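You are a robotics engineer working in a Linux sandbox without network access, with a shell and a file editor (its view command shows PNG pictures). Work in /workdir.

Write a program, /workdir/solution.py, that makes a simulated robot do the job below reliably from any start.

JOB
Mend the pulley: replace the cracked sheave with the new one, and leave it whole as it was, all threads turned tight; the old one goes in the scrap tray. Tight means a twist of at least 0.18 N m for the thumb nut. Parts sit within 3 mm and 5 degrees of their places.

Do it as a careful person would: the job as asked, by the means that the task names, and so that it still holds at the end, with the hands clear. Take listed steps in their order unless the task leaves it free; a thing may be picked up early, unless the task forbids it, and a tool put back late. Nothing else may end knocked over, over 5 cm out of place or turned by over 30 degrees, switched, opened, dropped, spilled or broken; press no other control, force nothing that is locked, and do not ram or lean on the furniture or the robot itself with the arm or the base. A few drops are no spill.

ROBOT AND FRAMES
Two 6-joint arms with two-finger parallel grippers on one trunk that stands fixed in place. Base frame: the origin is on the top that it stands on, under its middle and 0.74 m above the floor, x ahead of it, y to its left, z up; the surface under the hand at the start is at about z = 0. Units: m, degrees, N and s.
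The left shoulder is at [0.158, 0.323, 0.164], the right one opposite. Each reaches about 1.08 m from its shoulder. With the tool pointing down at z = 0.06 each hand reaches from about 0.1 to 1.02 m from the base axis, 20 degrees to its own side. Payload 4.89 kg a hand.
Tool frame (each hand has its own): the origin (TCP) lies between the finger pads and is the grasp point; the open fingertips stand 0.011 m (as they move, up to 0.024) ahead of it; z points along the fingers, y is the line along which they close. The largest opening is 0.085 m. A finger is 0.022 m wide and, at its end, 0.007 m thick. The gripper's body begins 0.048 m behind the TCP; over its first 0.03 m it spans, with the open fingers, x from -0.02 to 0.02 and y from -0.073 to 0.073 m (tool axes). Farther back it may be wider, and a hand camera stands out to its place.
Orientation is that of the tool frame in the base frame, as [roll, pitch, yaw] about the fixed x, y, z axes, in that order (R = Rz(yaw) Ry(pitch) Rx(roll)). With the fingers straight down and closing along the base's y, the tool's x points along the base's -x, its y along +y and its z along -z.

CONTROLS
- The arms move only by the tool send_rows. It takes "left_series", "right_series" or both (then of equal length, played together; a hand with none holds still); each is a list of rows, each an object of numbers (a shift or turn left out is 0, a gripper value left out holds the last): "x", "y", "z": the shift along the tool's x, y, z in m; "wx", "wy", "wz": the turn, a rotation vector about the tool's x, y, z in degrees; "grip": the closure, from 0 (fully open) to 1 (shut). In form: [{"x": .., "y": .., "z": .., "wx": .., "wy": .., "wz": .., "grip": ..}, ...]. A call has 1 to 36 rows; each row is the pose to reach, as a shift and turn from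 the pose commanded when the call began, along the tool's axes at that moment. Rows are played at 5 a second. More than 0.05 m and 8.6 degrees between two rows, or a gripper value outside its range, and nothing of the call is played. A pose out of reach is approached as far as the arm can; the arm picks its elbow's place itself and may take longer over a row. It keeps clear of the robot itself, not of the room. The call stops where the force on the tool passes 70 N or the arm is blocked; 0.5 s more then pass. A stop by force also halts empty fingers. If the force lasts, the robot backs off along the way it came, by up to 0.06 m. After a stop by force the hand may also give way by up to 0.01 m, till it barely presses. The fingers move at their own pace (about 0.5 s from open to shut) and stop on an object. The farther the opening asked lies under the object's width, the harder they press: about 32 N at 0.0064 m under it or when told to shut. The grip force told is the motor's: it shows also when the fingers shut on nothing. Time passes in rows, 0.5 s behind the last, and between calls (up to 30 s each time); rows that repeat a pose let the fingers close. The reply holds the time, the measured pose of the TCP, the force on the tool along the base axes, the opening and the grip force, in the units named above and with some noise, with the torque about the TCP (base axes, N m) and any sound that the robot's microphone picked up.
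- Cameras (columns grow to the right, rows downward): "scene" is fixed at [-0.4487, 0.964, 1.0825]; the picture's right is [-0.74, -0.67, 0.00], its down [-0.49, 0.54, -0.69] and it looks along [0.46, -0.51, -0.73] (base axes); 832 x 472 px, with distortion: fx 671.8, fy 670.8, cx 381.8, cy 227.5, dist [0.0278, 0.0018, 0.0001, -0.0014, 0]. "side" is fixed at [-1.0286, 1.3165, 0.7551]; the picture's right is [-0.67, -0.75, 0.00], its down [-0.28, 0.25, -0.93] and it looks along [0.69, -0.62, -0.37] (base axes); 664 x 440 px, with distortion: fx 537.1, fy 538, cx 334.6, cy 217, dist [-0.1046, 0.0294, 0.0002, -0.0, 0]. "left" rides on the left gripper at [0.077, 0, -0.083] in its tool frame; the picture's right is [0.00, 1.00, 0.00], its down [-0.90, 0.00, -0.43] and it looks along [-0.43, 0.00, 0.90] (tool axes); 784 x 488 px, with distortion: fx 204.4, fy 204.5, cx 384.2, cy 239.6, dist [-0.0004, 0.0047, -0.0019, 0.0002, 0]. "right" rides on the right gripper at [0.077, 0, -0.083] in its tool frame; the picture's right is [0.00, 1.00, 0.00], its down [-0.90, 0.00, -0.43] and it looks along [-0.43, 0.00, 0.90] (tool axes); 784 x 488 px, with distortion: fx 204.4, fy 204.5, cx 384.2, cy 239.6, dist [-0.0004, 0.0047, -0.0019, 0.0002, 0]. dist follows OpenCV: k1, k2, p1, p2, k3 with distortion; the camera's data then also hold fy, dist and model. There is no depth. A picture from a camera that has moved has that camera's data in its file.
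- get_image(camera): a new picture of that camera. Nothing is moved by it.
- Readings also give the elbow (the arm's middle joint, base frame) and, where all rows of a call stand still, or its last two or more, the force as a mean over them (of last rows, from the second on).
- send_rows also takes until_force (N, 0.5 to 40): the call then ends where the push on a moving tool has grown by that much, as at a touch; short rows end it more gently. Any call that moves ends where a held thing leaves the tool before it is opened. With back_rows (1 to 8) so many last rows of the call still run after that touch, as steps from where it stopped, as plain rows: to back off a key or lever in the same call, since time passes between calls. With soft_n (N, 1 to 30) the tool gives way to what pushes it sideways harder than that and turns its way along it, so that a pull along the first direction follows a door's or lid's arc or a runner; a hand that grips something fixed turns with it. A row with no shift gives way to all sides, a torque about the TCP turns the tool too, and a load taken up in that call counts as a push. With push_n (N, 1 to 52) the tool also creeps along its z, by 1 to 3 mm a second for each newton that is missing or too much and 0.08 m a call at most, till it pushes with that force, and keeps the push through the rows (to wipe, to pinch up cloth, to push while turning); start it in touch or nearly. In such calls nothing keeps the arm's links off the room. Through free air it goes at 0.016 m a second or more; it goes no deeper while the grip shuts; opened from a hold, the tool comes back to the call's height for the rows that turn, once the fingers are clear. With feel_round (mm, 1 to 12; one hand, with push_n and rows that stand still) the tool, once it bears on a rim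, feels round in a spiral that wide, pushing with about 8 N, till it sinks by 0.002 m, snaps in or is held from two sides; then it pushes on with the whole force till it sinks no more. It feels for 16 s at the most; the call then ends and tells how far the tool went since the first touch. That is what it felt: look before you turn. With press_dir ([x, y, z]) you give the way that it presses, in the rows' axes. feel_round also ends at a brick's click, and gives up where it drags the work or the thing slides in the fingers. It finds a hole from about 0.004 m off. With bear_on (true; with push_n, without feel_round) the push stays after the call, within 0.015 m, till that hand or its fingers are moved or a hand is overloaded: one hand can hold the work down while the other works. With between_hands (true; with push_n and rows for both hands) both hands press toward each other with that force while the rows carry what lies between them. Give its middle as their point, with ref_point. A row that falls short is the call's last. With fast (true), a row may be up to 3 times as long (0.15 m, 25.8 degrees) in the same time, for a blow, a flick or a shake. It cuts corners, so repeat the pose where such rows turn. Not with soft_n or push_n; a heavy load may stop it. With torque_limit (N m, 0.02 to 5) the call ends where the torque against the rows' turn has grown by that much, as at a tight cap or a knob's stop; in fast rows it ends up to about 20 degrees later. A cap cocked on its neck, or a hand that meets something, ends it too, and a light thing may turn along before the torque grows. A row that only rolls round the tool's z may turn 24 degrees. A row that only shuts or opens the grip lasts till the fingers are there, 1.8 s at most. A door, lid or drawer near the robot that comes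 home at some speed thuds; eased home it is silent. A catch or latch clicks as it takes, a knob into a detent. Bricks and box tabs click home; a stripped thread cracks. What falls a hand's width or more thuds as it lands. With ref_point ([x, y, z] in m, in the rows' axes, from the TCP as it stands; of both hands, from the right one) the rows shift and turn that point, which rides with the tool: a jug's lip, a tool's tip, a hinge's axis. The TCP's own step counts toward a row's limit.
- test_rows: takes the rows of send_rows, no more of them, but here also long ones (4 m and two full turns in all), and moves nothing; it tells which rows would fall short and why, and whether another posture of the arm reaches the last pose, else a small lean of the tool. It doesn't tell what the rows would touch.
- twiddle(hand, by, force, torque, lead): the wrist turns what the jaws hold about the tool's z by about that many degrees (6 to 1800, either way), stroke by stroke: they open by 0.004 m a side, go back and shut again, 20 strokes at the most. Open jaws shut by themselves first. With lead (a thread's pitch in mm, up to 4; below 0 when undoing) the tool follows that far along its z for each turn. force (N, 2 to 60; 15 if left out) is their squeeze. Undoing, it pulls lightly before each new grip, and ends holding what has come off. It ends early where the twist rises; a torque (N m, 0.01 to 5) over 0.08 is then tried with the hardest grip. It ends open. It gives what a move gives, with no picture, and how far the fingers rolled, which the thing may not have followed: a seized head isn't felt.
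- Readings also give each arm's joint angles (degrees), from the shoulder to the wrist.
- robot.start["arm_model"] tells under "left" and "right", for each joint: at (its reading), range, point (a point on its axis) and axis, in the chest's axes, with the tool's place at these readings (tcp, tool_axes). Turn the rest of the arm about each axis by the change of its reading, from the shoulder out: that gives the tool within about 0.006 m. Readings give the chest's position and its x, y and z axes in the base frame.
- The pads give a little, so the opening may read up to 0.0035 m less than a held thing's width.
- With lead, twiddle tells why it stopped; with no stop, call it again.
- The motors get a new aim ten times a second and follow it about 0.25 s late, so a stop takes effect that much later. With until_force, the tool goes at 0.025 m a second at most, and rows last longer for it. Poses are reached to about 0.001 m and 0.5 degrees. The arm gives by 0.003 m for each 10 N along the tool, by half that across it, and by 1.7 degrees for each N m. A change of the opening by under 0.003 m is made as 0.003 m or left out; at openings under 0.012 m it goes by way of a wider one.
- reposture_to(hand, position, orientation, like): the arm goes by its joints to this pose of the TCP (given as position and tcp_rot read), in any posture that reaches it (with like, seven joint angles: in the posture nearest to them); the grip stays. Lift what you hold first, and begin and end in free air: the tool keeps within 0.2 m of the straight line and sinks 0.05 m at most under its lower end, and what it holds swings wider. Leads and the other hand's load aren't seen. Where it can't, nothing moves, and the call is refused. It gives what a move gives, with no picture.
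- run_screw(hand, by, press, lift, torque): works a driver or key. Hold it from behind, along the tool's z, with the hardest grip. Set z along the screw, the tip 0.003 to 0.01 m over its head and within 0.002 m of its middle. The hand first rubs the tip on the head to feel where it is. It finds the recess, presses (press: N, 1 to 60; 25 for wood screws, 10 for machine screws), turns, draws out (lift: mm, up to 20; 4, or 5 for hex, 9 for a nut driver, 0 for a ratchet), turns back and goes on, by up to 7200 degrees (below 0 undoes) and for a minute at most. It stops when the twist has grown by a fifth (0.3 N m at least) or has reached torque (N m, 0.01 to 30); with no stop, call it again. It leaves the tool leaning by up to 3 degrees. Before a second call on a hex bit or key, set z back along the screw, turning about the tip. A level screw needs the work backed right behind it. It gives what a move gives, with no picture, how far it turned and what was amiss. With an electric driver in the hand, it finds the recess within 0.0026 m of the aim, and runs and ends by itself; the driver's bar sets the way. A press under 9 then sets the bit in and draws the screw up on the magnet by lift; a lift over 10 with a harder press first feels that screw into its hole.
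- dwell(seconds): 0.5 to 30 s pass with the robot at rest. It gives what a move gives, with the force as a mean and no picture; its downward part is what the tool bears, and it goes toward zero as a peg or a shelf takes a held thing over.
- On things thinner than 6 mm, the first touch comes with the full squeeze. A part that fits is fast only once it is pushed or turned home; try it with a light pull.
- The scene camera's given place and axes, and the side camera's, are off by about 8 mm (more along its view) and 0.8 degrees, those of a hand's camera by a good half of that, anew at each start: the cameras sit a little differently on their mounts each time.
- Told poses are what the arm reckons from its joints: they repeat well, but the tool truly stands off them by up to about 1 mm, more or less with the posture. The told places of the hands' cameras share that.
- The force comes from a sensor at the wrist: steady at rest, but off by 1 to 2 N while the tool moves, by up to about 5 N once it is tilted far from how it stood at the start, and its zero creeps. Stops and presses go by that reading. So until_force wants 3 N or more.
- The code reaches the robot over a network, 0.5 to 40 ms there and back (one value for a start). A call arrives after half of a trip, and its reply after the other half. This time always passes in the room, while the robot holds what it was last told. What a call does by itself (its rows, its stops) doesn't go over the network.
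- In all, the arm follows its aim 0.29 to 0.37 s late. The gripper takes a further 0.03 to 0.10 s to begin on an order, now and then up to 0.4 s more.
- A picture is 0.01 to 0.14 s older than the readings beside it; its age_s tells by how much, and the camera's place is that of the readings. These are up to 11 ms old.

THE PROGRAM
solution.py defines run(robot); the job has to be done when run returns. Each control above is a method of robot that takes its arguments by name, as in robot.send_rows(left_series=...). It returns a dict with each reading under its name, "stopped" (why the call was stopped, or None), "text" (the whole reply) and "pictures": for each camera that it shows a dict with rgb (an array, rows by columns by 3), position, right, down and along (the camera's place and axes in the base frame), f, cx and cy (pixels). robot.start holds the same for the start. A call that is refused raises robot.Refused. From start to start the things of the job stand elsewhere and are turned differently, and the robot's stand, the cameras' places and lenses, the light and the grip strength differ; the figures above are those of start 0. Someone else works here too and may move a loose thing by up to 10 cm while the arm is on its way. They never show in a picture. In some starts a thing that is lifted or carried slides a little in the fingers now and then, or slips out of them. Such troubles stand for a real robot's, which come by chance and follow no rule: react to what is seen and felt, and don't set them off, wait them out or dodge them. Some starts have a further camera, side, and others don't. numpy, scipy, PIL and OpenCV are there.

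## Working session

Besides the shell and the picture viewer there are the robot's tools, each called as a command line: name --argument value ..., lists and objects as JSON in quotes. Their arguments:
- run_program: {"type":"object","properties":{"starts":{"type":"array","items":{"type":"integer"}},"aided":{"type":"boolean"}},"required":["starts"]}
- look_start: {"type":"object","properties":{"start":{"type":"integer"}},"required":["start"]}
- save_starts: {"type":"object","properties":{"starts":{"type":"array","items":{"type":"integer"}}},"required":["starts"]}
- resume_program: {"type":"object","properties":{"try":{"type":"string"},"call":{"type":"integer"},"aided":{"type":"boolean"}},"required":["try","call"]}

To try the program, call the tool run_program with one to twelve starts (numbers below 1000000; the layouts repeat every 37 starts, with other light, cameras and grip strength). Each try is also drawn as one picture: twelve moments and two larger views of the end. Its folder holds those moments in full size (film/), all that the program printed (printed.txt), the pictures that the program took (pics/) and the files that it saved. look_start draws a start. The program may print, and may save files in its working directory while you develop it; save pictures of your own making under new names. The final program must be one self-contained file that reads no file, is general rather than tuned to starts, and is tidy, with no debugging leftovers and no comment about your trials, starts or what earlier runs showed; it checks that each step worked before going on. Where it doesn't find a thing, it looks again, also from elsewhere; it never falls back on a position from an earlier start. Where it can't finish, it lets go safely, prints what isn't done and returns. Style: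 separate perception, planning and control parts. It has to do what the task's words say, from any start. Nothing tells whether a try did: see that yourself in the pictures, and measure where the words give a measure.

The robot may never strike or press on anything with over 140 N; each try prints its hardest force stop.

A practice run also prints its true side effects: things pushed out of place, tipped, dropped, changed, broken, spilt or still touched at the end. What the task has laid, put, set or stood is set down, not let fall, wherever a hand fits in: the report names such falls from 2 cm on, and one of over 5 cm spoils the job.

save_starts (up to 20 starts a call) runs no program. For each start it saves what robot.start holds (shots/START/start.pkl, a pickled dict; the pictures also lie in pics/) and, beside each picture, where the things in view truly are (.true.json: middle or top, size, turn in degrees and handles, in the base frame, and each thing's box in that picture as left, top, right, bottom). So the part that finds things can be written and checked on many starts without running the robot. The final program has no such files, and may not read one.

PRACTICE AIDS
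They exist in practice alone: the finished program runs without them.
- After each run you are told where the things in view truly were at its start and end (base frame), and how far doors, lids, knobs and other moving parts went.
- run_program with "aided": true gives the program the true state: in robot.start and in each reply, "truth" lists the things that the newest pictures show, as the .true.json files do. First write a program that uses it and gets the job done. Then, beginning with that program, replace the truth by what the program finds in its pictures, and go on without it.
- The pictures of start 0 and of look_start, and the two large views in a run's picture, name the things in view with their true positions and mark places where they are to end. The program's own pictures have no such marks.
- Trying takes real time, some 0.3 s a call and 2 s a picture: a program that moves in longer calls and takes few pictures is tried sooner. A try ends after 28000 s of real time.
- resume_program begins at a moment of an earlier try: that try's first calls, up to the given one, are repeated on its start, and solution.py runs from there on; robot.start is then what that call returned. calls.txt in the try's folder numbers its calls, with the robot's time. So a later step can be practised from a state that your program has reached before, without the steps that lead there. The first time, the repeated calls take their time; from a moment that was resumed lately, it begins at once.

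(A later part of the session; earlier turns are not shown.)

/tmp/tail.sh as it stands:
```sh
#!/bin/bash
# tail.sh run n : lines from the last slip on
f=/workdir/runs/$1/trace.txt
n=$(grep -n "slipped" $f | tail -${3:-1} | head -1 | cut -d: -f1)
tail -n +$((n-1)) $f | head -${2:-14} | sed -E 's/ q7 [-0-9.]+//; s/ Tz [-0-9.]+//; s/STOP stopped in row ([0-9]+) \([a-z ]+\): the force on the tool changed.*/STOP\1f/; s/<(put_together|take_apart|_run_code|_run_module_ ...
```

```bash
cd /workdir; cat src/e_task.py
```

```text
# ======================================================================================
# The job
# ======================================================================================

TIGHT, TIGHT_ENOUGH = 0.30, 0.22  # the twist aimed at and the least accepted; 0.18 is asked
CLOSE, FAR = 0.17, 0.36  # how far the camera is from what it looks at


class Job:
    def __init__(self, robot):
        self.robot, self.bench = robot, Bench()
        self.left, self.right = self.hands = Hand(robot, "left"), Hand(robot, "right")
        self.cameras = [name for name in robot.start["pictures"] if name not in ("left", "right")]
        self.eyes = Perception(self.bench)
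        self.planner = Planner(self.bench, [hand.arm for hand in self.hands])
        self.home = None

    def steps(self):
        return [("find the things", self.survey),
                ("take the pulley apart", self.take_apart),
                ("put the cracked sheave in the scrap tray", self.scrap_old_sheave),
                ("put the pulley together with the new sheave", self.put_together),
                ("turn the thumb nuts tight", self.tighten),
                ("leave the pulley in its place and check it", self.tidy_up)]

    def retry(self, action, *arguments, tries=4):
        """Do an action, again after each mishap."""
        for hand in self.hands:
            hand.arm.caution = 0.0
        for left in reversed(range(tries)):
            try:
                return action(*arguments)
            except Mishap as mishap:
                print(f"Mishap: {mishap}.")
                self.back_off()
                if not left:
                    raise Trouble(str(mishap)) from mishap
                if isinstance(mishap, InTheWay):
                    with suppress(Mishap):
                        self.take_stock(mishap.hand, mishap.pose)

    # ---- Getting about ---------------------------------------------------------------

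    def travel(self, hand, stance, opening=None):
        arm = hand.arm
        gripper = arm.gripper() if opening is None else np.vstack([arm.gripper(), arm.gripper(opening)])
        way = self.planner.route(arm, stance, gripper)
        if way is None and opening is not None:
            hand.open_to(opening)
            way = self.planner.route(arm, stance, arm.gripper())
        if way is None:
            raise NoWay(f"the {hand.name} hand finds no free way")
        for stop in way:
            hand.go(stop, opening, 0.04 if arm.load is None else 0.03)

    def hover(self, hand, pose, rise, opening=None):
        self.travel(hand, hand.arm.stances(shifted(pose, rise * UP))[0], opening)

    def rest(self, hand):
        if effort(hand.arm.stance, hand.arm.rest) > 0.02:
            self.travel(hand, hand.arm.rest)

    def use(self, hand):
        """Make way for a hand."""
        other = self.left if hand is self.right else self.right
        try:
            self.rest(other)
        except NoWay:
            self.rest(hand)
            self.rest(other)
        return hand

    def back_off(self):
        """Let go of all that isn't carried, and come up from among the things."""
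        for hand in self.hands:
            arm, part = hand.arm, hand.arm.load
            if part is not None and not hand.spans(part):
                landing = hand.pose @ arm.grip
                part.place, part.pose, part.fallen = "lost", flat(*landing[:2, 3], 0, yaw_of(landing)), True
                arm.load = arm.grip = hand.came_from = None
            if arm.load is None and hand.pose[2, 3] < OVER_PINS + 0.01:
                hand.open_to(min(arm.opening + 0.012, 0.085))
        for action in (self.left.retreat, self.right.retreat, *(partial(self.come_up, hand) for hand in self.hands)):
            with suppress(Mishap):
                action()

    def come_up(self, hand):
        arm = hand.arm
        for _ in range(int((OVER_PINS + 0.032 - hand.pose[2, 3]) / 0.01)):
            higher = shifted(hand.aim, 0.01 * UP)
            if hand.pose[2, 3] > 0.06 and (self.planner.clearance(arm, arm.stance, arm.gripper())[0] > ROOM
                                           or arm.solve(arm.stances(higher)).slack[0] < 0):
                break
            hand.play([higher])

    # ---- Looking ---------------------------------------------------------------------

    def view_of(self, hand, target, distance, without=()):
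        """A picture of a place by a hand's camera, or None if the hand can't look there."""
        stance = self.planner.viewpoint(hand.arm, target, distance, without)
        if stance is None:
            return None
        self.travel(hand, stance, None if hand.arm.load else 0.085)
        return hand.look()

    def fixed_views(self):
        return [View(self.robot.get_image(camera=name)["pictures"][name]) for name in self.cameras]

    def overviews(self, near):
        """Ever wider looks round a place and then all over the table: view, centre and span."""
        busy = any(hand.arm.load for hand in self.hands)
        base = self.left.arm.shoulder[:2]
        places = [np.array(near[:2]), np.array([0.25, 0.1]), np.array([0.25, -0.2]),
                  *(base + offset for offset in ((0.22, 0), (0, -0.2), (-0.16, 0), (0.05, 0.22)))]
        for place in places:
            hand = self.left if np.linalg.norm(place - base) < 0.23 else self.right
            if not busy or hand.arm.load:
                view = self.view_of(self.use(hand), np.append(place, 0.02), FAR, ["pulley"])
                if view is not None:
                    yield view, place, 0.22

    def see_pulley(self, view, span=0.12, centre=None, also=()):
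        """Look for the pulley in a view. Where someone has moved it, that is its place from then on."""
        before = self.bench.pulley
        found = self.eyes.pulley(view, before[:2, 3] if centre is None else centre, span,
                                 ON_TABLE if self.right.calibrated and view.mount is self.right.mount else ANY_HEIGHT, also)
        if found and self.home is not None and apart(before, self.bench.pulley) > 0.03:
            self.home = self.bench.pulley @ inverse(before) @ self.home
        return found

    def find_pulley(self):
        """Look at the pulley closely, after a search if need be; gives its bodies."""
        bench, wider = self.bench, self.overviews(self.bench.pulley[:, 3])
        for _ in range(6):
            before = bench.pulley
            view = self.view_of(self.use(self.right), carry(before, (0, 0, 0.045)), CLOSE, ["pulley"])
            found = view is not None and self.see_pulley(view)
            if found and apart(before, bench.pulley) < 0.03:
                return found[0]
            if not found and not any(self.see_pulley(view, span, centre) for view, centre, span in wider):
                break
        raise Trouble("the pulley can't be found")

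    def see_loose(self, hand, view, part, centre):
        if hand.calibrated:
            return self.eyes.part_anyhow(view, part, centre, 0.12)
        return self.eyes.part(view, part, centre, 0.12, ANY_HEIGHT)

    def inspect(self, part, sighting):
        """Look closely whether a part lies where it seems to; near the pulley it may lie high up."""
        bench = self.bench
        pose = flat(sighting.x, sighting.y, bench.ground((sighting.x, sighting.y)), sighting.yaw)
        target = carry(pose, (0, 0, 0.045 if apart(pose, bench.pulley) < 0.12 else part.height))
        for hand in sorted(self.hands, key=lambda hand: hand is not (self.hand_for(part, pose) or self.right)):
            view = self.view_of(self.use(hand), target, CLOSE, [part, "pulley", "lid"])
            if view is not None:
                if self.see_loose(hand, view, part, pose[:2, 3]):
                    part.place = "loose"
                break
        return part.place == "loose"

    def look_round(self, part):
        """Look for a part from all sides of where it was lost."""
        hand = self.use(self.right)
        for stance in self.planner.ring_of_views(hand.arm, np.append(part.pose[:2, 3], 0.045), ["pulley"]):
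            self.travel(hand, stance, 0.085)
            if self.see_loose(hand, hand.look(), part, part.pose[:2, 3]):
                part.place = "loose"
                break
        return part.place == "loose"

    def take_stock(self, hand, pose):
        """Look again at the things round a place where something was in the way."""
        bench = self.bench
        view = None if bench.pulley is None else self.view_of(hand, np.append(pose[:2, 3], 0.03), 0.25, ["pulley"])
        if view is not None:
            if hand is self.right and apart(bench.pulley, pose) < 0.2:
                self.see_pulley(view)
            for part in bench.at("loose"):
                if apart(part.pose, pose) < 0.2:
                    self.see_loose(hand, view, part, part.pose[:2, 3])

    def fell_home(self, part):
        """Whether a lost part has dropped onto its place in the pulley."""
        bench, lost_at = self.bench, part.pose
        covered = any(other.seat[2, 3] > part.seat[2, 3] for other in bench.at("pulley"))
        if covered or apart(lost_at, bench.pulley @ part.seat) > 0.05:
            return False
        part.place, part.raised = "pulley", THREAD * (part.shape == "nut")
        view = self.view_of(self.use(self.right), carry(bench.pulley @ part.seat, (0, 0, part.height)), CLOSE, ["pulley"])
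        found = view is not None and self.see_pulley(view)
        if not found or found[0][part].support < 0.4:
            part.place, part.pose, part.raised = "lost", lost_at, 0.0
        return part.place == "pulley"

    def find_part(self, part, sightings=()):
        """Find a part whose place isn't known, beginning with these sightings."""
        part.place, part.askew = "lost", False
        if part.pose is not None:
            last = Sighting(1.0, *part.pose[:2, 3], yaw_of(part.pose))
            if self.fell_home(part) or self.inspect(part, last) or self.look_round(part):
                return
        near = self.left.arm.shoulder + (0.22, 0, 0) if part.pose is None else part.pose[:, 3]
        further = (self.eyes.sightings(view, part, centre, span)[:2] for view, centre, span in self.overviews(near))
        vain = []
        for sighting in itertools.chain(sightings, itertools.chain.from_iterable(further)):
            if sighting.score > 0.5 and all(np.hypot(sighting.x - s.x, sighting.y - s.y) > 0.03 for s in vain):
                if self.inspect(part, sighting):
                    return
                vain.append(sighting)
        raise Trouble(f"the {part.name} can't be found")

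    def find_tray(self):
        bench = self.bench
        if bench.tray is not None:
            view = self.view_of(self.use(self.right), carry(bench.tray, (0, 0, TRAY_TOP)), 0.15, ["lid"])
            if view is not None and self.eyes.tray(view, bench.tray[:2, 3], 0.12):
                return
        if not any(self.eyes.tray(*look) for look in self.overviews((0.25, -0.2))):
            raise Trouble("the scrap tray can't be found")

    def calibrate(self, hand, part=None):
        """Learn how a hand's camera sits on its mount, from views round the pulley or a part."""
        pose = self.bench.pulley if part is None else part.pose
        findings = []
        for stance in self.planner.ring_of_views(hand.arm, carry(pose, (0, 0, 0.045 if part is None else part.height)),
                                                 [part or "pulley"]):
            self.travel(hand, stance, 0.085)
            view = hand.look()
            found = self.see_pulley(view) if part is None else self.eyes.part(view, part, pose[:2, 3], 0.12, ANY_HEIGHT)
            if found:
                findings.append((view, *found))
        hand.calibrated = len(findings) >= 3 and self.eyes.calibrate(findings)
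        if not hand.calibrated:
            raise Mishap(f"the views of the {hand.name} camera disagree")

    def survey(self):
        bench, right = self.bench, self.right
        for hand in self.hands:
            hand.rise(CRUISE - hand.pose[2, 3], 0.03)
        self.retry(self.rest, self.left)
        for place in ((0.28, 0.08), (0.36, 0.0), (0.22, -0.08)):
            self.retry(self.hover, right, frame((*place, CRUISE), pointing_down(0)), 0.0)
            view = right.look()
            if self.eyes.room([view]) and self.see_pulley(view, 0.22, bench.mat[:2, 3]):
                break
        else:
            raise Trouble("the pulley on its mat can't be found")
        self.eyes.tray(view, (bench.mat[0, 3], -0.15), 0.22)
        base = self.left.arm.shoulder[:2]
        sightings = [s for v in (view, *self.fixed_views()) for s in self.eyes.sightings(v, bench.spare, base, 0.4)[:2]]
        self.retry(self.calibrate, right)
        self.eyes.room([view])
        self.retry(self.find_pulley)
        self.home = bench.pulley
        if bench.tray is None:
            self.retry(self.find_tray)
        self.retry(self.find_part, bench.spare, sorted(sightings, reverse=True)[:3])
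        self.bring(bench.spare, "loose")

    # ---- Taking and putting ----------------------------------------------------------

    def within_easy_reach(self, part):
        planner = self.planner
        grip = planner.grip(self.right.arm, part, part.pose, False, True, planner.at_rest(self.left.arm))
        return grip is not None and not part.askew and not self.bench.in_tray(part.pose[:2, 3])

    def hand_for(self, part, pose):
        """The hand that can take a loose part there: the right one if it can."""
        for hand in (self.right, self.left):
            if self.planner.grip(hand.arm, part, pose, False, False, self.planner.at_rest(hand.arm.other)) is not None:
                return hand
        return None

    def bring(self, part, place):
        """Take a part to the "pulley", to the "tray", or to lie "loose" within easy reach."""
        for _ in range(7):
            if self.retry(self.advance, part, place, tries=6):
                return
        raise Trouble(f"the {part.name} doesn't get to its place")

    def advance(self, part, place):
        """Move a part one stage toward its place; True if it is there."""
        def arrived():
            return part.place == place and (self.within_easy_reach(part) if place == "loose" else not part.fallen)

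        if part.place == "lost":
            self.find_part(part)
        if place == "tray" and part.place == "loose" and self.bench.in_tray(part.pose[:2, 3]) and not self.hand_for(part, part.pose):
            part.place, part.fallen = "tray", False
        if arrived():
            return True
        if part.place != "hand":
            self.take(part)
        hand = self.left if self.left.arm.load else self.right
        plain = hand.arm.grip[2, 2] < -0.99 and abs(hand.arm.grip[0, 3]) < 0.012 and not part.askew
        if place == "loose" or hand is self.left or not plain:
            self.park(hand)
        elif place == "tray":
            self.scrap()
< truncated lines 303-382 >
...er((height - 0.006, 0.004), (0.01, 0.0013)), 4.0)
        landed = hand.pose @ grip
        if not touched or landed[2, 3] > pose[2, 3] + 0.008:
            raise InTheWay(f"the {part.name} didn't come to stand where it should", hand, pose)
        part.place, part.pose = "loose", part.settled(landed, self.bench.ground(landed[:2, 3]))
        part.fallen, part.askew = part.askew, tilt_of(part.pose) > 45
        hand.open_to(opening)
        hand.rise(0.05)

    def park(self, hand):
        part, pose = hand.arm.load, self.planner.parking(hand.arm)
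        if pose is None:
            raise Trouble(f"there is no room for the {part.name}")
        self.hover(hand, pose @ inverse(hand.arm.grip), 0.045)
        self.set_down(hand, pose, wide_for(part))

    def scrap(self):
        hand = self.right
        part, opening = hand.arm.load, hand.arm.load.width + 0.008
        self.find_tray()
        pose = self.planner.tray_place(hand.arm, opening)
        if pose is None:
            raise Trouble("the scrap tray is out of reach")
        self.hover(hand, pose @ inverse(hand.arm.grip), 0.045)
        self.set_down(hand, pose, opening)
        self.find_tray()
        if not self.bench.in_tray(part.pose[:2, 3]):
            raise Mishap("the scrap tray isn't where it was seen")
        part.place = "tray"

    def seat_for(self, part):
        """The pose that the held part is to have in the pulley, or None if the hand can't get there."""
        planner, arm = self.planner, self.right.arm
        seat = shifted(self.bench.pulley @ part.seat, THREAD * (part.shape == "nut") * UP)
        rise, yaws = planner.rise_for(part, seat, True), planner.seat_yaws(part)
        if part.is_plate:
            fits = planner.workable(arm, [seat @ inverse(arm.grip)], arm.gripper(wide_for(part)), rise, ["pulley"])
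            return seat if fits[0] else None
        costs = 0.003 * np.abs(wrap(yaws, 180))
        return planner.turned_for(arm, seat, yaws, rise, ["pulley"], wide_for(part), costs)

    def line_up(self, part):
        """See the held part and the pulley in one picture; gives the part's pose in the pulley."""
        hand, arm, bench = self.right, self.right.arm, self.bench
        confirmed = False
        for _ in range(4):
            before, seat = bench.pulley, self.seat_for(part)
            if seat is None:
                self.park(hand)
                self.make_room()
                raise Mishap(f"the {part.name} couldn't be brought over the pulley")
            over = shifted(seat @ inverse(arm.grip), self.planner.rise_for(part, seat, True) * UP)
            self.hover(hand, over if part.shape == "nut" else self.planner.side_view(arm, over), 0.0)
            view = hand.look()
            held = self.eyes.in_hand(view, part, arm.grip)
            if not self.see_pulley(view, also=[held]) and not confirmed:
                self.find_pulley()
                confirmed = apart(before, bench.pulley) < 0.004
            elif apart(before, bench.pulley) < 0.012 and angle_between(before, bench.pulley) < 12:
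                if held.support > 0.45:
                    arm.grip = inverse(view.tool) @ held.pose
                return bench.pulley @ inverse(before) @ seat
        raise Mishap("the pulley isn't where it was seen")

    def push_down(self, hand, tool):
        """Lower a held part toward a tool pose, pushing past the pins' chamfers; gives the height left."""
        for force, beyond in ((10.0, 0.0015), (16.0, 0.004), (16.0, 0.004)):
            way = hand.aim[2, 3] - tool[2, 3] + beyond
            ends = min(0.008, way), min(0.005, max(way - 0.008, 0))
            if way > 0.0005:
                hand.lower(ladder((ends[0], 0.0015), (way - sum(ends), 0.004), (ends[1], 0.0015)), force)
            if hand.pose[2, 3] - tool[2, 3] < 0.0022:
                break
        return hand.pose[2, 3] - tool[2, 3]

    def fit_in(self):
        """Lower the held part over the pins, feeling round for them if it stands on their tops."""
        hand, arm = self.right, self.right.arm
        part = arm.load
        seat = self.line_up(part)
        pins = self.bench.pulley[2, 3] + (STUD_TOP if part.is_plate or part.shape == "nut" else AXLE_TOP)
        entry = pins - seat[2, 3] + 0.003
        self.hover(hand, seat @ inverse(arm.grip), self.planner.rise_for(part, seat, True))
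        step = 0.0012 if part.is_plate else 0.0018
        for x, y in ((0, 0), (1, 0), (-1, 0), (0, 1), (0, -1)):
            tool = seat @ frame((step * x, step * y, 0)) @ inverse(arm.grip)
            hand.slide(shifted(tool, entry * UP), 0.01)
            height = self.push_down(hand, tool)
            if height < min(0.0045, (pins - seat[2, 3]) / 2):
                part.place, part.raised, part.fallen = "pulley", THREAD * (part.shape == "nut"), False
                part.pose = flat(*seat[:3, 3], yaw_of(self.bench.pulley))
                hand.open_to(wide_for(part))
                hand.rise(self.planner.rise_for(part, seat, True))
                return
            hand.rise(tool[2, 3] + entry - hand.aim[2, 3], 0.006)
        raise Mishap(f"the {part.name} didn't go over the pins")

    # ---- Moving the pulley -----------------------------------------------------------

    def top_plate(self):
        plates = [part for part in self.bench.at("pulley") if part.is_plate]
        return max(plates, key=lambda part: part.seat[2, 3], default=Part("base plate", "shell", 0, 0))

    def slide_pulley(self, goal):
        """Shift the pulley by its top plate, held just clear of the mat."""
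        bench, hand, plate = self.bench, self.right, self.top_plate()
        grip = self.planner.pulley_grip(plate, bench.pulley, goal)
        if grip is None:
            return False
        before, held = bench.pulley, plate.seat @ inverse(grip)
        self.hover(self.use(hand), before @ held, self.planner.rise_for(plate, before @ plate.seat, True), wide_for(plate))
        if not self.see_pulley(hand.look()) or apart(before, bench.pulley) > 0.012:
            self.find_pulley()
            raise Mishap("the pulley isn't where it was seen")
        self.come_down(hand, plate, bench.pulley @ held)
        self.grasp(hand, plate)
        lift = max(bench.pulley[2, 3], goal[2, 3]) + 0.003
        try:
            hand.rise(lift - bench.pulley[2, 3])
            hand.slide(at_height(goal, lift) @ held, 0.005, until_force=15.0)
        finally:
            there = hand.pose @ inverse(held)
            bench.pulley = flat(*there[:2, 3], goal[2, 3], yaw_of(there))
            hand.lower(ladder((lift - goal[2, 3] + 0.001, 0.001)), 7.0)
        hand.open_to(wide_for(plate))
        hand.rise(self.planner.rise_for(plate, bench.pulley @ plate.seat, True))
        self.find_pulley()
        return True

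    def make_room(self):
        """Shift the pulley if it stands where the hands can't work on it; True if it was shifted."""
        if self.planner.suits(self.bench.pulley):
            return False
        self.use(self.right)
        goal = self.planner.work_place(self.top_plate())
        if goal is None or not self.slide_pulley(goal):
            raise Trouble("there is no room to work on the pulley")
        return True

    # ---- The nuts --------------------------------------------------------------------

    def unscrew(self, nut):
        """With the fingers round a nut, turn it off its stud; ends holding it."""
        hand = self.right
        if nut.raised == THREAD:
            self.grasp(hand, nut)
            if not hand.is_anchored():
                return
            hand.open_to(nut.width + 0.01)
        low, high = self.planner.roll_range(nut.pose)
        if high - low < 40:
            raise Mishap(f"there is no room to turn the {nut.name}")
        for _ in range(80):
            hand.roll_to(high)
            self.grasp(hand, nut)
            due = (THREAD - nut.raised) / NUT_PITCH * 360 + 300
            turned = -hand.roll_to(max(low, high - due), NUT_PITCH)
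            nut.raised = min(THREAD, nut.raised + turned / 360 * NUT_PITCH)
            if turned > due - 20 and not hand.is_anchored():
                return
            hand.open_to(nut.width + 0.01)
        raise Trouble(f"the {nut.name} doesn't come off")

    def run_down(self, nut):
        """Lay a nut on its stud and turn it down to just short of its seat."""
        self.bring(nut, "pulley")
        hand, grip = self.reach_for(nut)
        low, high = self.planner.roll_range(nut.pose)
        if high - low < 40:
            raise Mishap(f"there is no room to turn the {nut.name}")
        self.come_down(hand, nut, nut.pose @ inverse(grip))
        while (due := nut.raised / NUT_PITCH * 360) > 10:
            hand.roll_to(low)
            self.grasp(hand, nut)
            if due > 300:
                stroke = min(high - low, due - 280)
                turned = hand.roll_to(low + stroke, NUT_PITCH)
            else:
                stroke = min(high - low, due)
                turned = hand.roll_to(low + stroke, NUT_PITCH, 9.0, torque_limit=0.05)
            nut.raised = 0.0 if turned < stroke - 10 else max(0.0, nut.raised - turned / 360 * NUT_PITCH)
            hand.open_to(nut.width + 0.01)
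        if self.feel_height(nut) > 0.6 * THREAD:
            nut.raised, nut.fallen, nut.askew = THREAD, True, True
            raise Mishap(f"the {nut.name} hasn't taken the thread")
        hand.rise(0.015)

    def feel_height(self, nut):
        """From where the fingers stand round a nut, feel with their tips how far it is over its seat."""
        hand, opening = self.right, 0.013
        level = self.bench.ground(self.bench.pulley[:2, 3]) + nut.seat[2, 3] + NUT_TOP + finger_tip(opening)
        hand.rise(level + THREAD + 0.004 - hand.aim[2, 3])
        hand.open_to(opening)
        hand.lower(ladder((THREAD + 0.007, 0.0013)), 4.0)
        return hand.pose[2, 3] - level

    def wind(self, hand, nut):
        """With both hands on the nuts, turn one of them tight; gives the twist reached."""
        centre, middle = carry(self.bench.pulley @ nut.seat, (0, 0, PLATE_TOP)), hand.aim
        peak, strained = 0.0, 0
        for _ in range(14):
            hand.open_to(nut.width + 0.012)
            hand.slide(swung(middle, centre, SWEEP / 2))
            hand.wait()
            zero, turned = hand.twist_about(centre), 0.0
            self.grasp(hand, nut)
            felt = [0.0]
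            while turned < SWEEP - 1 and min(felt[-2:]) < TIGHT - 0.04:
                step = min(SWEEP - turned, 11.0 if max(peak, felt[-1]) < 0.08 else 4.0)
                hand.swing(centre, -step)
                turned += step
                felt.append(hand.twist_about(centre) - zero)
            peak = max(peak, *map(min, felt, felt[1:]))
            strained += peak > 0.12
            if peak >= TIGHT - 0.04 or strained >= 3:
                break
        hand.open_to(nut.width + 0.012)
        hand.slide(middle)
        return peak

    def tighten_both(self):
        self.find_pulley()
        self.make_room()
        pulley, holds = self.bench.pulley, self.planner.two_hands(self.bench.pulley)
        if holds is None:
            raise Trouble("both hands can't reach the nuts")
        team = [(hand, *hold) for hand, hold in zip(self.hands, holds)]
        self.use(self.left)
        for hand, nut, grip in team:
            self.hover(hand, pulley @ nut.seat @ inverse(grip), 0.035, wide_for(nut))
        if self.see_pulley(self.right.look()) and (apart(pulley, self.bench.pulley) > 0.005
                                                   or angle_between(pulley, self.bench.pulley) > 5):
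            raise Mishap("the pulley isn't where it was seen")
        team.reverse()
        for hand, nut, grip in team:
            self.come_down(hand, nut, pulley @ nut.seat @ inverse(grip))
            self.grasp(hand, nut)
        for hand, nut, _ in team:
            twist_felt = self.wind(hand, nut)
            if twist_felt < TIGHT_ENOUGH:
                raise Mishap(f"the {nut.name} took a twist of only {twist_felt:.2f} N m")
            print(f"The {nut.name} is tight: {twist_felt:.2f} N m.")
            if hand is team[0][0]:
                self.grasp(hand, nut)
        for hand, nut, _ in team:
            hand.open_to(wide_for(nut))
        for hand, _, _ in team:
            hand.rise(0.035)

    # ---- The steps -------------------------------------------------------------------

    def is_cracked(self, sheave):
        """Look at the uppermost sheave in the pulley, and note if it is the one to be changed."""
        bench = self.bench
        if sheave.shape == "sheave":
            view = self.view_of(self.use(self.right), carry(bench.pulley @ sheave.seat, SHEAVE_TOP * UP), CLOSE, ["pulley"])
            if view is not None and self.see_pulley(view) and self.eyes.is_discoloured(view, sheave):
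                bench.layers[0].shape, sheave.shape, bench.spare.seat = "sheave", "cracked sheave", sheave.seat
        return sheave.shape == "cracked sheave"

    def take_apart(self):
        bench = self.bench
        self.retry(self.make_room)
        for part in (*bench.nuts, *bench.layers[::-1]):
            if "sheave" in part.shape and self.retry(self.is_cracked, part):
                break
            self.bring(part, "loose")

    def scrap_old_sheave(self):
        self.bring(next(part for part in self.bench.layers if part.shape == "cracked sheave"), "tray")

    def put_together(self):
        bench = self.bench
        for part in bench.layers:
            self.bring(bench.spare if part.shape == "cracked sheave" else part, "pulley")
        for nut in bench.nuts:
            self.retry(self.run_down, nut)

    def tighten(self):
        self.retry(self.tighten_both)

    def tidy_up(self):
        bench = self.bench
        bodies = self.retry(self.find_pulley)
        amiss = [part.name for part in bench.at("pulley") if bodies[part].seen > 15 and bodies[part].support < 0.3]
        for _ in range(2):
            if apart(bench.pulley, self.home) > 0.003 or angle_between(bench.pulley, self.home) > 3:
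                self.retry(self.slide_pulley, self.home)
        if amiss:
            raise Trouble(f"not seen in place: {', '.join(amiss)}")

    def leave(self):
        """Set down what is still held, and take both hands out of the way."""
        self.back_off()
        for hand in self.hands:
            if hand.arm.load is not None:
                self.retry(self.park, hand)
        self.retry(self.use, self.right)
        self.retry(self.rest, self.right)


def run(robot):
    job = Job(robot)
    steps = job.steps()
    try:
        while steps:
            steps[0][1]()
            steps.pop(0)
        print("The pulley is mended.")
    except Trouble as trouble:
        print(f"Stopped: {trouble}. Not done: {'; '.join(name for name, _ in steps)}.")
    try:
        job.leave()
    except Trouble as trouble:
        print(f"The hands couldn't be taken clear: {trouble}.")
```

```bash
cd /workdir; sed -n 300,385p src/e_task.py
```

```text
            self.park(hand)
        elif place == "tray":
            self.scrap()
        else:
            self.fit_in()
        return arrived()

    def reach_for(self, part):
        """Bring a hand over a part and see from there where it is; gives the hand and its grip."""
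        confirmed = False
        for _ in range(5):
            in_pulley, before = part.place == "pulley", part.pose
            hand = self.right if in_pulley else self.hand_for(part, before)
            if hand is None:
                self.shove(part)
                continue
            if not self.use(hand).calibrated:
                self.calibrate(hand, part)
            plain = not in_pulley and hand is self.right and self.within_easy_reach(part)
            grip = self.planner.grip(hand.arm, part, before, in_pulley, plain)
            if grip is None:
                if not in_pulley or not self.make_room():
                    raise Trouble(f"the {part.name} is out of reach")
                continue
            self.hover(hand, before @ inverse(grip), self.planner.rise_for(part, before, in_pulley), wide_for(part))
            view = hand.look()
            seen = self.see_pulley(view) if in_pulley else self.see_loose(hand, view, part, before[:2, 3])
            if not seen and not confirmed:
                self.find_pulley() if in_pulley else self.find_part(part)
                confirmed = apart(before, part.pose) < 0.004
            elif (apart(before, part.pose) < 0.012 and abs(part.pose[2, 3] - before[2, 3]) < 0.008
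                  and angle_between(before, part.pose) < (6 if part.askew else 12)):
                return hand, grip
        raise Mishap(f"the {part.name} isn't where it was seen")

    def shove(self, part):
        """Push a part out of a place where the fingers don't get round it, and find it again."""
        for means, hand in itertools.product((self.planner.topple, self.planner.shove), (self.right, self.left)):
            if (plan := means(hand.arm, part)) is not None:
                break
        else:
            raise Trouble(f"the {part.name} is out of reach")
        start, shift = plan
        self.hover(self.use(hand), start, OVER_PINS, 0.0)
        self.come_down(hand, part, start)
        hand.play([shifted(start, step) for step in np.linspace(0, shift, 30)], until_force=8.0)
        moved = hand.pose[:3, 3] - start[:3, 3]
        part.place, part.pose, part.fallen = "lost", shifted(part.pose, moved), True
        hand.slide(shifted(hand.aim, -0.01 * shift / np.linalg.norm(shift)))
        hand.rise(OVER_PINS)
        self.find_part(part)

    def come_down(self, hand, part, pose):
        """Lower the fingers round or beside a part, to this tool pose."""
        hand.slide(at_height(pose, hand.aim[2, 3]))
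        if hand.lower(ladder((hand.pose[2, 3] - pose[2, 3], 0.004)), 5.0) and hand.pose[2, 3] > pose[2, 3] + 0.002:
            part.bumps += [pose] * (part.place == "loose")
            raise InTheWay(f"the fingers met something on their way to the {part.name}", hand, pose)

    def grasp(self, hand, part):
        if not hand.shut_on(part):
            if part.raised == THREAD and hand.arm.opening < part.width:
                part.place, part.fallen = "lost", True
            raise Mishap(f"the fingers didn't shut on the {part.name}")

    def take(self, part):
        hand, grip = self.reach_for(part)
        in_pulley = part.place == "pulley"
        self.come_down(hand, part, part.pose @ inverse(grip))
        if in_pulley and part.shape == "nut":
            self.unscrew(part)
            grip = grip_on(part, 0)
        else:
            self.grasp(hand, part)
        hand.arm.load, hand.arm.grip = part, grip
        part.place, part.raised, part.bumps = "hand", 0.0, []
        hand.rise(self.planner.rise_for(part, hand.pose @ grip, in_pulley), 0.008)

    def set_down(self, hand, pose, opening):
        """Lower the held part from over this pose till it stands, let go and come up."""
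        part, grip = hand.arm.load, hand.arm.grip
        height = (hand.pose @ grip)[2, 3] - pose[2, 3]
        touched = hand.lower(ladder((height - 0.006, 0.004), (0.01, 0.0013)), 4.0)
        landed = hand.pose @ grip
        if not touched or landed[2, 3] > pose[2, 3] + 0.008:
            raise InTheWay(f"the {part.name} didn't come to stand where it should", hand, pose)
```

```bash
cd /workdir; cat runs/027_start30/printed.txt | cut -c1-200 | tail -30; bash /tmp/tail.sh 027_start30 40
```

```text
Mishap: the left hand fell short.
Mishap: the new sheave slipped from the fingers.
Mishap: the upper sheave slipped from the fingers.
Mishap: the middle plate slipped from the fingers.
Mishap: the middle plate slipped from the fingers.
Mishap: the middle plate didn't come to stand where it should.
Mishap: the middle plate didn't come to stand where it should.
Mishap: the middle plate didn't come to stand where it should.
Mishap: the middle plate didn't come to stand where it should.
Stopped: the middle plate didn't come to stand where it should. Not done: take the pulley apart; put the cracked sheave in the scrap tray; put the pulley together with the new sheave; turn the thumb n
Mishap: the middle plate didn't come to stand where it should.
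Mishap: the middle plate didn't come to stand where it should.
Mishap: the middle plate didn't come to stand where it should.
Mishap: the middle plate didn't come to stand where it should.
The hands couldn't be taken clear: the middle plate didn't come to stand where it should.
194 r go<travel<hover<park 4 t412 [0.2002,0.044,0.1189] F [0.5,-0.2,-0.7] op 0.0679 
## Mishap: the middle plate slipped from the fingers.
195 r go<travel<view_of<inspect 1 t414 [0.2001,0.0722,0.1273] F [0.7,-1.3,-0.3] op 0.0849 
196 PIC right look<view_of<inspect<find_part
 sightings middle plate [(0.534,0.178,0.136,50.24),(0.519,0.178,0.09,130.24),(0.503,0.222,0.092,85.24)]
 part None None
 ANYHOW middle plate False False [0.2 0.044 0.012] tilt 0 | true [([0.21,0.095,0.031],96)]
197 r go<travel<look_round<find_part 14 t420 [0.1739,0.0366,0.1252] F [0.9,-0.3,-0.3] op 0.0849 
198 PIC right look<look_round<find_part
 sightings middle plate [(0.577,0.164,0.164,145.24),(0.401,0.208,0.084,90.24),(0.399,0.188,0.132,35.24)]
 part None None
 ANYHOW middle plate True True [0.209 0.095 0.029] tilt 95 | true [([0.21,0.095,0.031],96)]
199 r go<travel<hover<shove 15 t426 [0.2056,0.0166,0.1427] F [0.3,-0.2,-0.6] op 0.0 
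200 r go<slide<come_down<shove 1 t426 [0.2055,0.0165,0.1427] F [0.3,-0.6,-0.6] op 0.0 
201 r lower<come_down<shove<reach_for 24 t432 [0.2049,0.0161,0.0502] F [0.6,-0.5,0.1] op 0.0 
202 r shove<reach_for<take 30 t437 [0.2077,0.0754,0.0509] F [-0.3,0.1,2.1] op 0.0 STOP21f
203 r go<slide<shove<reach_for 1 t438 [0.2075,0.0647,0.0498] F [0.6,-0.5,-0.2] op 0.0 
204 r go<slide<rise<shove 7 t440 [0.208,0.0652,0.1429] F [0.8,-0.4,-0.6] op 0.0 
205 r go<travel<view_of<inspect 19 t444 [0.2195,0.1361,0.1272] F [0.5,-1.3,-0.5] op 0.0853 
206 PIC right look<view_of<inspect<find_part
 sightings middle plate [(0.807,0.24,0.137,87.185),(0.517,0.236,0.107,82.185),(0.471,0.242,0.157,87.185)]
 part [ 0.2412 0.1412 0.0026 86.6609] middl 0.63/183 e(6.2 0.2 4.6 0.7 tilt174)
 ANYHOW middle plate True False [0.241 0.141 0.015] tilt 0 | true [([0.235,0.141,0.014],174)]
207 r go<travel<hover<shove 7 t449 [0.2461,0.2205,0.1281] F [0.4,-1.0,-0.3] op 0.0 
208 r go<slide<come_down<shove 1 t450 [0.2461,0.2204,0.1282] F [0.4,-1.0,-0.5] op 0.0 
209 r lower<come_down<shove<reach_for 24 t455 [0.246,0.2201,0.036] F [0.8,-0.7,0.2] op 0.0 
210 r shove<reach_for<take 30 t462 [0.2384,0.0925,0.0362] F [1.2,0.4,-0.2] op 0.0 
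211 r go<slide<shove<reach_for 1 t463 [0.2385,0.1024,0.036] F [0.6,-1.0,-0.2] op 0.0 
212 r go<slide<rise<shove 7 t465 [0.2388,0.1027,0.1295] F [0.5,-0.8,-0.6] op 0.0 
213 r go<travel<view_of<inspect 12 t468 [0.2405,0.0712,0.117] F [0.7,-0.3,0.2] op 0.0853 
214 r go<travel<view_of<inspect 12 t471 [0.2408,0.0404,0.1044] F [0.9,-0.2,0.3] op 0.0853 
215 PIC right look<view_of<inspect<find_part
 sightings middle plate [(0.566,0.214,0.036,56.661),(0.463,0.234,0.03,96.661),(0.422,0.2,0.074,156.661)]
 part None None
 ANYHOW middle plate True True [0.213 0.022 0.031] tilt 9 | true [([0.211,0.023,0.015],178)]
216 r go<travel<hover<reach_for 3 t475 [0.2133,0.0208,0.0767] F [1.4,-0.1,0.2] op 0.0744 
217 PIC right look<reach_for<take
 sightings middle plate [(0.71,0.217,0.038,54.872),(0.521,0.209,0.018,54.872),(0.435,0.237,0.034,94.872)]
 part None None
 ANYHOW middle plate True True [0.212 0.023 0.029] tilt 1 | true [([0.211,0.023,0.015],178)]
```

```bash
cd /workdir; cat src/a_base.py
```

```text
"""Mend the pulley: change its cracked sheave for the new one and scrap the old one.

The file has five parts: geometry and the model of the things, perception, planning,
control, and the job itself. Units are metres, degrees, newtons and newton metres.
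"""
import heapq
import itertools
from collections import namedtuple
from contextlib import suppress
from functools import partial

import cv2
import numpy as np
from scipy.spatial.transform import Rotation


# ======================================================================================
# Geometry and the model of the things
# ======================================================================================

UP = np.array([0.0, 0.0, 1.0])


class Trouble(Exception):
    """A step that can't be done; the text says which."""


def frame(position=(0, 0, 0), rotation=None):
    pose = np.eye(4)
    pose[:3, 3] = position
    if rotation is not None:
        pose[:3, :3] = rotation
    return pose


def turn(axis, degrees):
    return Rotation.from_euler(axis, degrees, degrees=True).as_matrix()


def flat(x, y, z, yaw=0.0):
    """The pose of a thing that lies level."""
    return frame((x, y, z), turn("z", yaw))


def twist(six):
    """The pose given by a shift and a rotation vector in radians."""
    return frame(six[:3], Rotation.from_rotvec(six[3:]).as_matrix())


def inverse(pose):
    return frame(-pose[:3, :3].T @ pose[:3, 3], pose[:3, :3].T)


def carry(pose, points):
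    return np.asarray(points) @ pose[:3, :3].T + pose[:3, 3]


def shifted(pose, by):
    """The pose moved along the base axes."""
    return frame(pose[:3, 3] + by, pose[:3, :3])


def at_height(pose, z):
    return shifted(pose, (z - pose[2, 3]) * UP)


def swung(pose, centre, degrees):
    """The pose turned about the upright through a point."""
    return flat(*centre[:2], 0, degrees) @ frame((-centre[0], -centre[1], 0)) @ pose


def yaw_of(pose):
    return np.degrees(np.arctan2(pose[1, 0], pose[0, 0]))


def wrap(degrees, period=360.0):
    return (degrees + period / 2) % period - period / 2


def apart(a, b):
    """The level distance between two poses."""
    return float(np.hypot(*(a[:2, 3] - b[:2, 3])))


def tilt_of(pose):
    return np.degrees(np.arccos(np.clip(pose[2, 2], -1, 1)))


def about(axis, degrees):
    return Rotation.from_rotvec(np.radians(degrees) * np.asarray(axis) / np.linalg.norm(axis)).as_matrix()


def angle_between(a, b):
    return np.degrees(Rotation.from_matrix(a[:3, :3].T @ b[:3, :3]).magnitude())


def pointing_down(yaw, tilt=0.0):
    """Tool axes with the camera on the side away from yaw; tilt leans the tips toward yaw."""
    return turn("z", yaw) @ np.diag([-1.0, 1.0, -1.0]) @ turn("y", -tilt)


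# An upright prism whose outline lies `radius` from a stretch of the x axis, x -/+ half.
# Each mark is a circle on its faces: (x, radius, stuff inside).
Solid = namedtuple("Solid", "stuff x half radius bottom top marks", defaults=((),))

MAT_TOP, MAT_HALF = 0.003, (0.11, 0.18)
WALL_AHEAD, EDGE_RIGHT = 0.43, 0.61  # from the middle of the mat, at the least
WALL_BEYOND = 0.08  # from the table's right edge to the wall
TRAY_TOP, TRAY_FLOOR, TRAY_HALF = 0.030, 0.004, (0.065, 0.055)
LEAFLET_HALF, LEAFLET_TOP, LEAFLET_LEAN, LEAFLET_DEPTH = 0.21, 0.265, 0.165, 0.195
PLATE_HALF, PLATE_RADIUS, PLATE_TOP, SPACER_TOP = 0.036, 0.028, 0.009, 0.024
SHEAVE_RADIUS, SHEAVE_TOP = 0.026, 0.014
NUT_RADIUS, NUT_TOP, NUT_HUB, NUT_PITCH = 0.013, 0.013, 0.0045, 0.001
THREAD = 0.0057  # a nut that is only laid on its stud stands this high over its seat
STUDS, STUD_TOP, AXLE_TOP, EYE_X = (-0.046, 0.046), 0.069, 0.057, 0.085


def plate(marks=()):
    return Solid("wood", 0, PLATE_HALF, PLATE_RADIUS, 0, PLATE_TOP, marks)


def spacers(bored):
    return [Solid("wood", x, 0, 0.012, PLATE_TOP, SPACER_TOP, ((x, 0.0036, "hole"),) * bored) for x in STUDS]


def pin(x, radius, bottom, top):
    """A steel pin; lower down it mirrors the wood and gives no edge."""
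    return [Solid("mirror", x, 0, radius, bottom, top - 0.011), Solid("steel", x, 0, radius, top - 0.011, top)]


def sheave(stuff):
    return [Solid(stuff, 0, 0, SHEAVE_RADIUS - 0.0002, 0, SHEAVE_TOP, ((0, 0.0099, "brass"), (0, 0.006, "hole")))]


AXLE_HOLE, NUT_BORE = (0, 0.0055, "hole"), (0, 0.0032, "hole")
SHAPES = {
    "shell": [plate(), *spacers(False), *pin(0, 0.0039, PLATE_TOP, AXLE_TOP),
              *(solid for x in STUDS for solid in pin(x, 0.0027, SPACER_TOP, STUD_TOP - 0.0007))],
    "middle plate": [plate((AXLE_HOLE,)), *spacers(True)],
    "cheek": [plate((AXLE_HOLE, *((x, 0.0036, "hole") for x in STUDS)))],
    "sheave": sheave("white"),
    "cracked sheave": sheave("olive"),
    "nut": [Solid("brass", 0, 0, NUT_RADIUS - 0.0004, NUT_HUB, NUT_TOP, (NUT_BORE,)),
            Solid("brass", 0, 0, 0.0063, 0, NUT_HUB, (NUT_BORE,))],
}
PLATES = ("shell", "middle plate", "cheek")


class Part:
    """A part of the pulley. `place` is "pulley", "loose", "hand", "tray" or "lost".

    It is `askew` if it doesn't lie flat and upright, and `fallen` from a slip till a hand has
    set it down squarely again. `raised` is how far a nut stands over its seat. `bumps` are the
    tool poses that the fingers couldn't come down to while it has been lying loose.
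    """

    def __init__(self, name, shape, x, z, place="pulley"):
        self.name, self.shape, self.place = name, shape, place
        self.seat = flat(x, 0, z)
        self.raised = 0.0
        self.pose, self.bumps = None, []
        self.fallen = self.askew = False

    @property
    def is_plate(self):
        return self.shape in PLATES

    @property
    def width(self):
        return 2 * (PLATE_RADIUS if self.is_plate else NUT_RADIUS if self.shape == "nut" else SHEAVE_RADIUS)

    @property
    def height(self):
        return max(solid.top for solid in SHAPES[self.shape])

    def discs(self):
        """The outline as discs in the part's own frame: x, y, z, radius."""
        xs = np.linspace(-PLATE_HALF, PLATE_HALF, 5) if self.is_plate else [0.0]
        return np.array([(x, 0, 0, self.width / 2) for x in xs])

    def upset(self, axis, degrees):
        """The part's own frame turned about a level line through its middle."""
        middle = frame(self.height / 2 * UP)
        return middle @ frame(rotation=about(axis, degrees)) @ inverse(middle)

    def middle(self, pose):
        return carry(pose, self.height / 2 * UP)

    def turned_like(self, pose, other):
        """Of the poses at which the part looks the same as at this one, the nearest to another."""
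        change = inverse(pose if other is None else other) @ pose
        spin = np.degrees(np.arctan2(change[1, 0] - change[0, 1], change[0, 0] + change[1, 1]))
        return pose @ flat(0, 0, 0, -180 * round(spin / 180) if self.is_plate else -spin)

    def heights(self, pose):
        """How low and how high the part reaches at this pose."""
        lean = np.sin(np.radians(tilt_of(pose)))
        heights = [carry(pose, (solid.x + side * solid.half, 0, z))[2] + rim * solid.radius * lean
                   for solid in SHAPES[self.shape] for z in (solid.bottom, solid.top) for side in (-1, 1) for rim in (-1, 1)]
        return min(heights), max(heights)

    def resting(self, pose, ground):
        """The pose, raised or lowered till the part stands on ground of this height."""
        return shifted(pose, (ground - self.heights(pose)[0]) * UP)

    def settled(self, pose, ground):
        """How the part will lie when it is let go at this pose, just over the ground."""
        return self.resting(pose, ground) if tilt_of(pose) > 45 else flat(*pose[:2, 3], ground, yaw_of(pose))


class Bench:
    """What is known of the things on the table."""

    def __init__(self):
        self.mat = self.leaflet = self.walls = self.tray = self.pulley = None
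        self.layers = [Part("lower sheave", "cracked sheave", 0, PLATE_TOP),
                       Part("middle plate", "middle plate", 0, SPACER_TOP),
                       Part("upper sheave", "sheave", 0, SPACER_TOP + PLATE_TOP),
                       Part("outer cheek", "cheek", 0, 2 * SPACER_TOP)]
        self.nuts = [Part(f"{name} thumb nut", "nut", x, 2 * SPACER_TOP + PLATE_TOP)
                     for name, x in zip(("first", "second"), STUDS)]
        self.spare = Part("new sheave", "sheave", 0, PLATE_TOP, "loose")
        self.parts = [*self.layers, self.spare, *self.nuts]

    def at(self, *places):
        return [part for part in self.parts if part.place in places and (part.pose is not None or part.place == "pulley")]

    def plate_levels(self):
        """The heights of the undersides of the plates now in the pulley, over its foot."""
        return sorted([0.0] + [part.seat[2, 3] for part in self.at("pulley") if part.is_plate])

    def mat_margin(self, points):
        """How far inside the mat's edge each point lies; below zero it is outside."""
        local = carry(inverse(self.mat), points)
        return np.min(np.subtract(MAT_HALF, np.abs(local[..., :2])), -1)

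    def by_pulley(self, part, pose):
        """Whether a part at this pose lies on the pulley or hard by it."""
        x, y, _ = carry(inverse(self.pulley) @ pose, part.discs()[:, :3]).T
        return np.hypot(np.maximum(np.abs(x) - PLATE_HALF, 0), y).min() < PLATE_RADIUS + part.width / 2 + 0.025

    def in_tray(self, point):
        return self.tray is not None and all(np.abs(carry(inverse(self.tray), (*point[:2], 0))[:2]) < TRAY_HALF)

    def ground(self, point):
        if self.in_tray(point):
            return TRAY_FLOOR
        return MAT_TOP if self.mat is None or self.mat_margin(np.append(point[:2], 0)) > 0 else 0.0

    def posts(self, without=()):
        """The loose things as upright cylinders: x, y, radius, top.

        The pulley has a "shroud" as high as its pins and the tray a "lid", unless these are left out.
        """
        posts = [np.zeros((0, 4))]

        def add(pose, points, radius, top):
            posts.append([(*carry(pose, (x, y, 0))[:2], radius, pose[2, 3] + top) for x, y in points])

        def add_solids(pose, shape):
            for solid in SHAPES[shape]:
                xs = solid.x + np.linspace(-solid.half, solid.half, 5 if solid.half else 1)
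                add(pose, [(x, 0) for x in xs], solid.radius, solid.top)

        if self.pulley is not None and "pulley" not in without:
            add(self.pulley, [(-EYE_X, 0), (EYE_X, 0)], 0.021, PLATE_TOP)
            if "shroud" in without:
                add_solids(self.pulley, "shell")
                for part in self.at("pulley"):
                    add_solids(shifted(self.pulley @ part.seat, part.raised * UP), part.shape)
            else:
                top = STUD_TOP + 0.001 + max(nut.raised for nut in self.nuts)
                add(self.pulley, [(x, 0) for x in np.linspace(-PLATE_HALF, PLATE_HALF, 5)], PLATE_RADIUS + 0.001, top)
        if self.tray is not None and "lid" in without:
            rim = [np.multiply(TRAY_HALF, point) for t in np.linspace(-1, 1, 12) for point in ((t, -1), (t, 1), (-1, t), (1, t))]
            add(self.tray, rim, 0.005, TRAY_TOP)
        elif self.tray is not None:
            cover = [(x, y) for x in np.linspace(-0.05, 0.05, 4) for y in np.linspace(-0.04, 0.04, 4)]
            add(self.tray, cover, 0.021, TRAY_TOP)
        for part in self.at("loose"):
            if part not in without:
                middle = frame(part.middle(part.pose), part.pose[:3, :3])
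                add(middle, part.discs()[:, :2], part.width / 2, part.heights(part.pose)[1] - middle[2, 3])
        return np.vstack(posts)


class Body:
    """A rigid thing. Its pose is `rest` in its parent's frame, moved by `offset`.

    `play` tells how far each of the six numbers of the offset may be expected to go.
    """

    def __init__(self, shape, rest, play, parent=None):
        self.shape, self.solids = shape, SHAPES.get(shape, [])
        self.rest, self.parent = rest, parent
        self.play = np.array(play, float) * [1, 1, 1, *[np.pi / 180] * 3]
        if self.solids and shape not in PLATES:
            self.play[5] = 1e-6  # the turn of a round thing about its axis can't be seen
        self.offset = np.zeros(6)
        self.support = 0.0
        self.seen = 0

    @property
    def pose(self):
        own = self.rest @ twist(self.offset)
        return own if self.parent is None else self.parent.pose @ own

    def chain(self):
        return [self] + ([] if self.parent is None else self.parent.chain())
```

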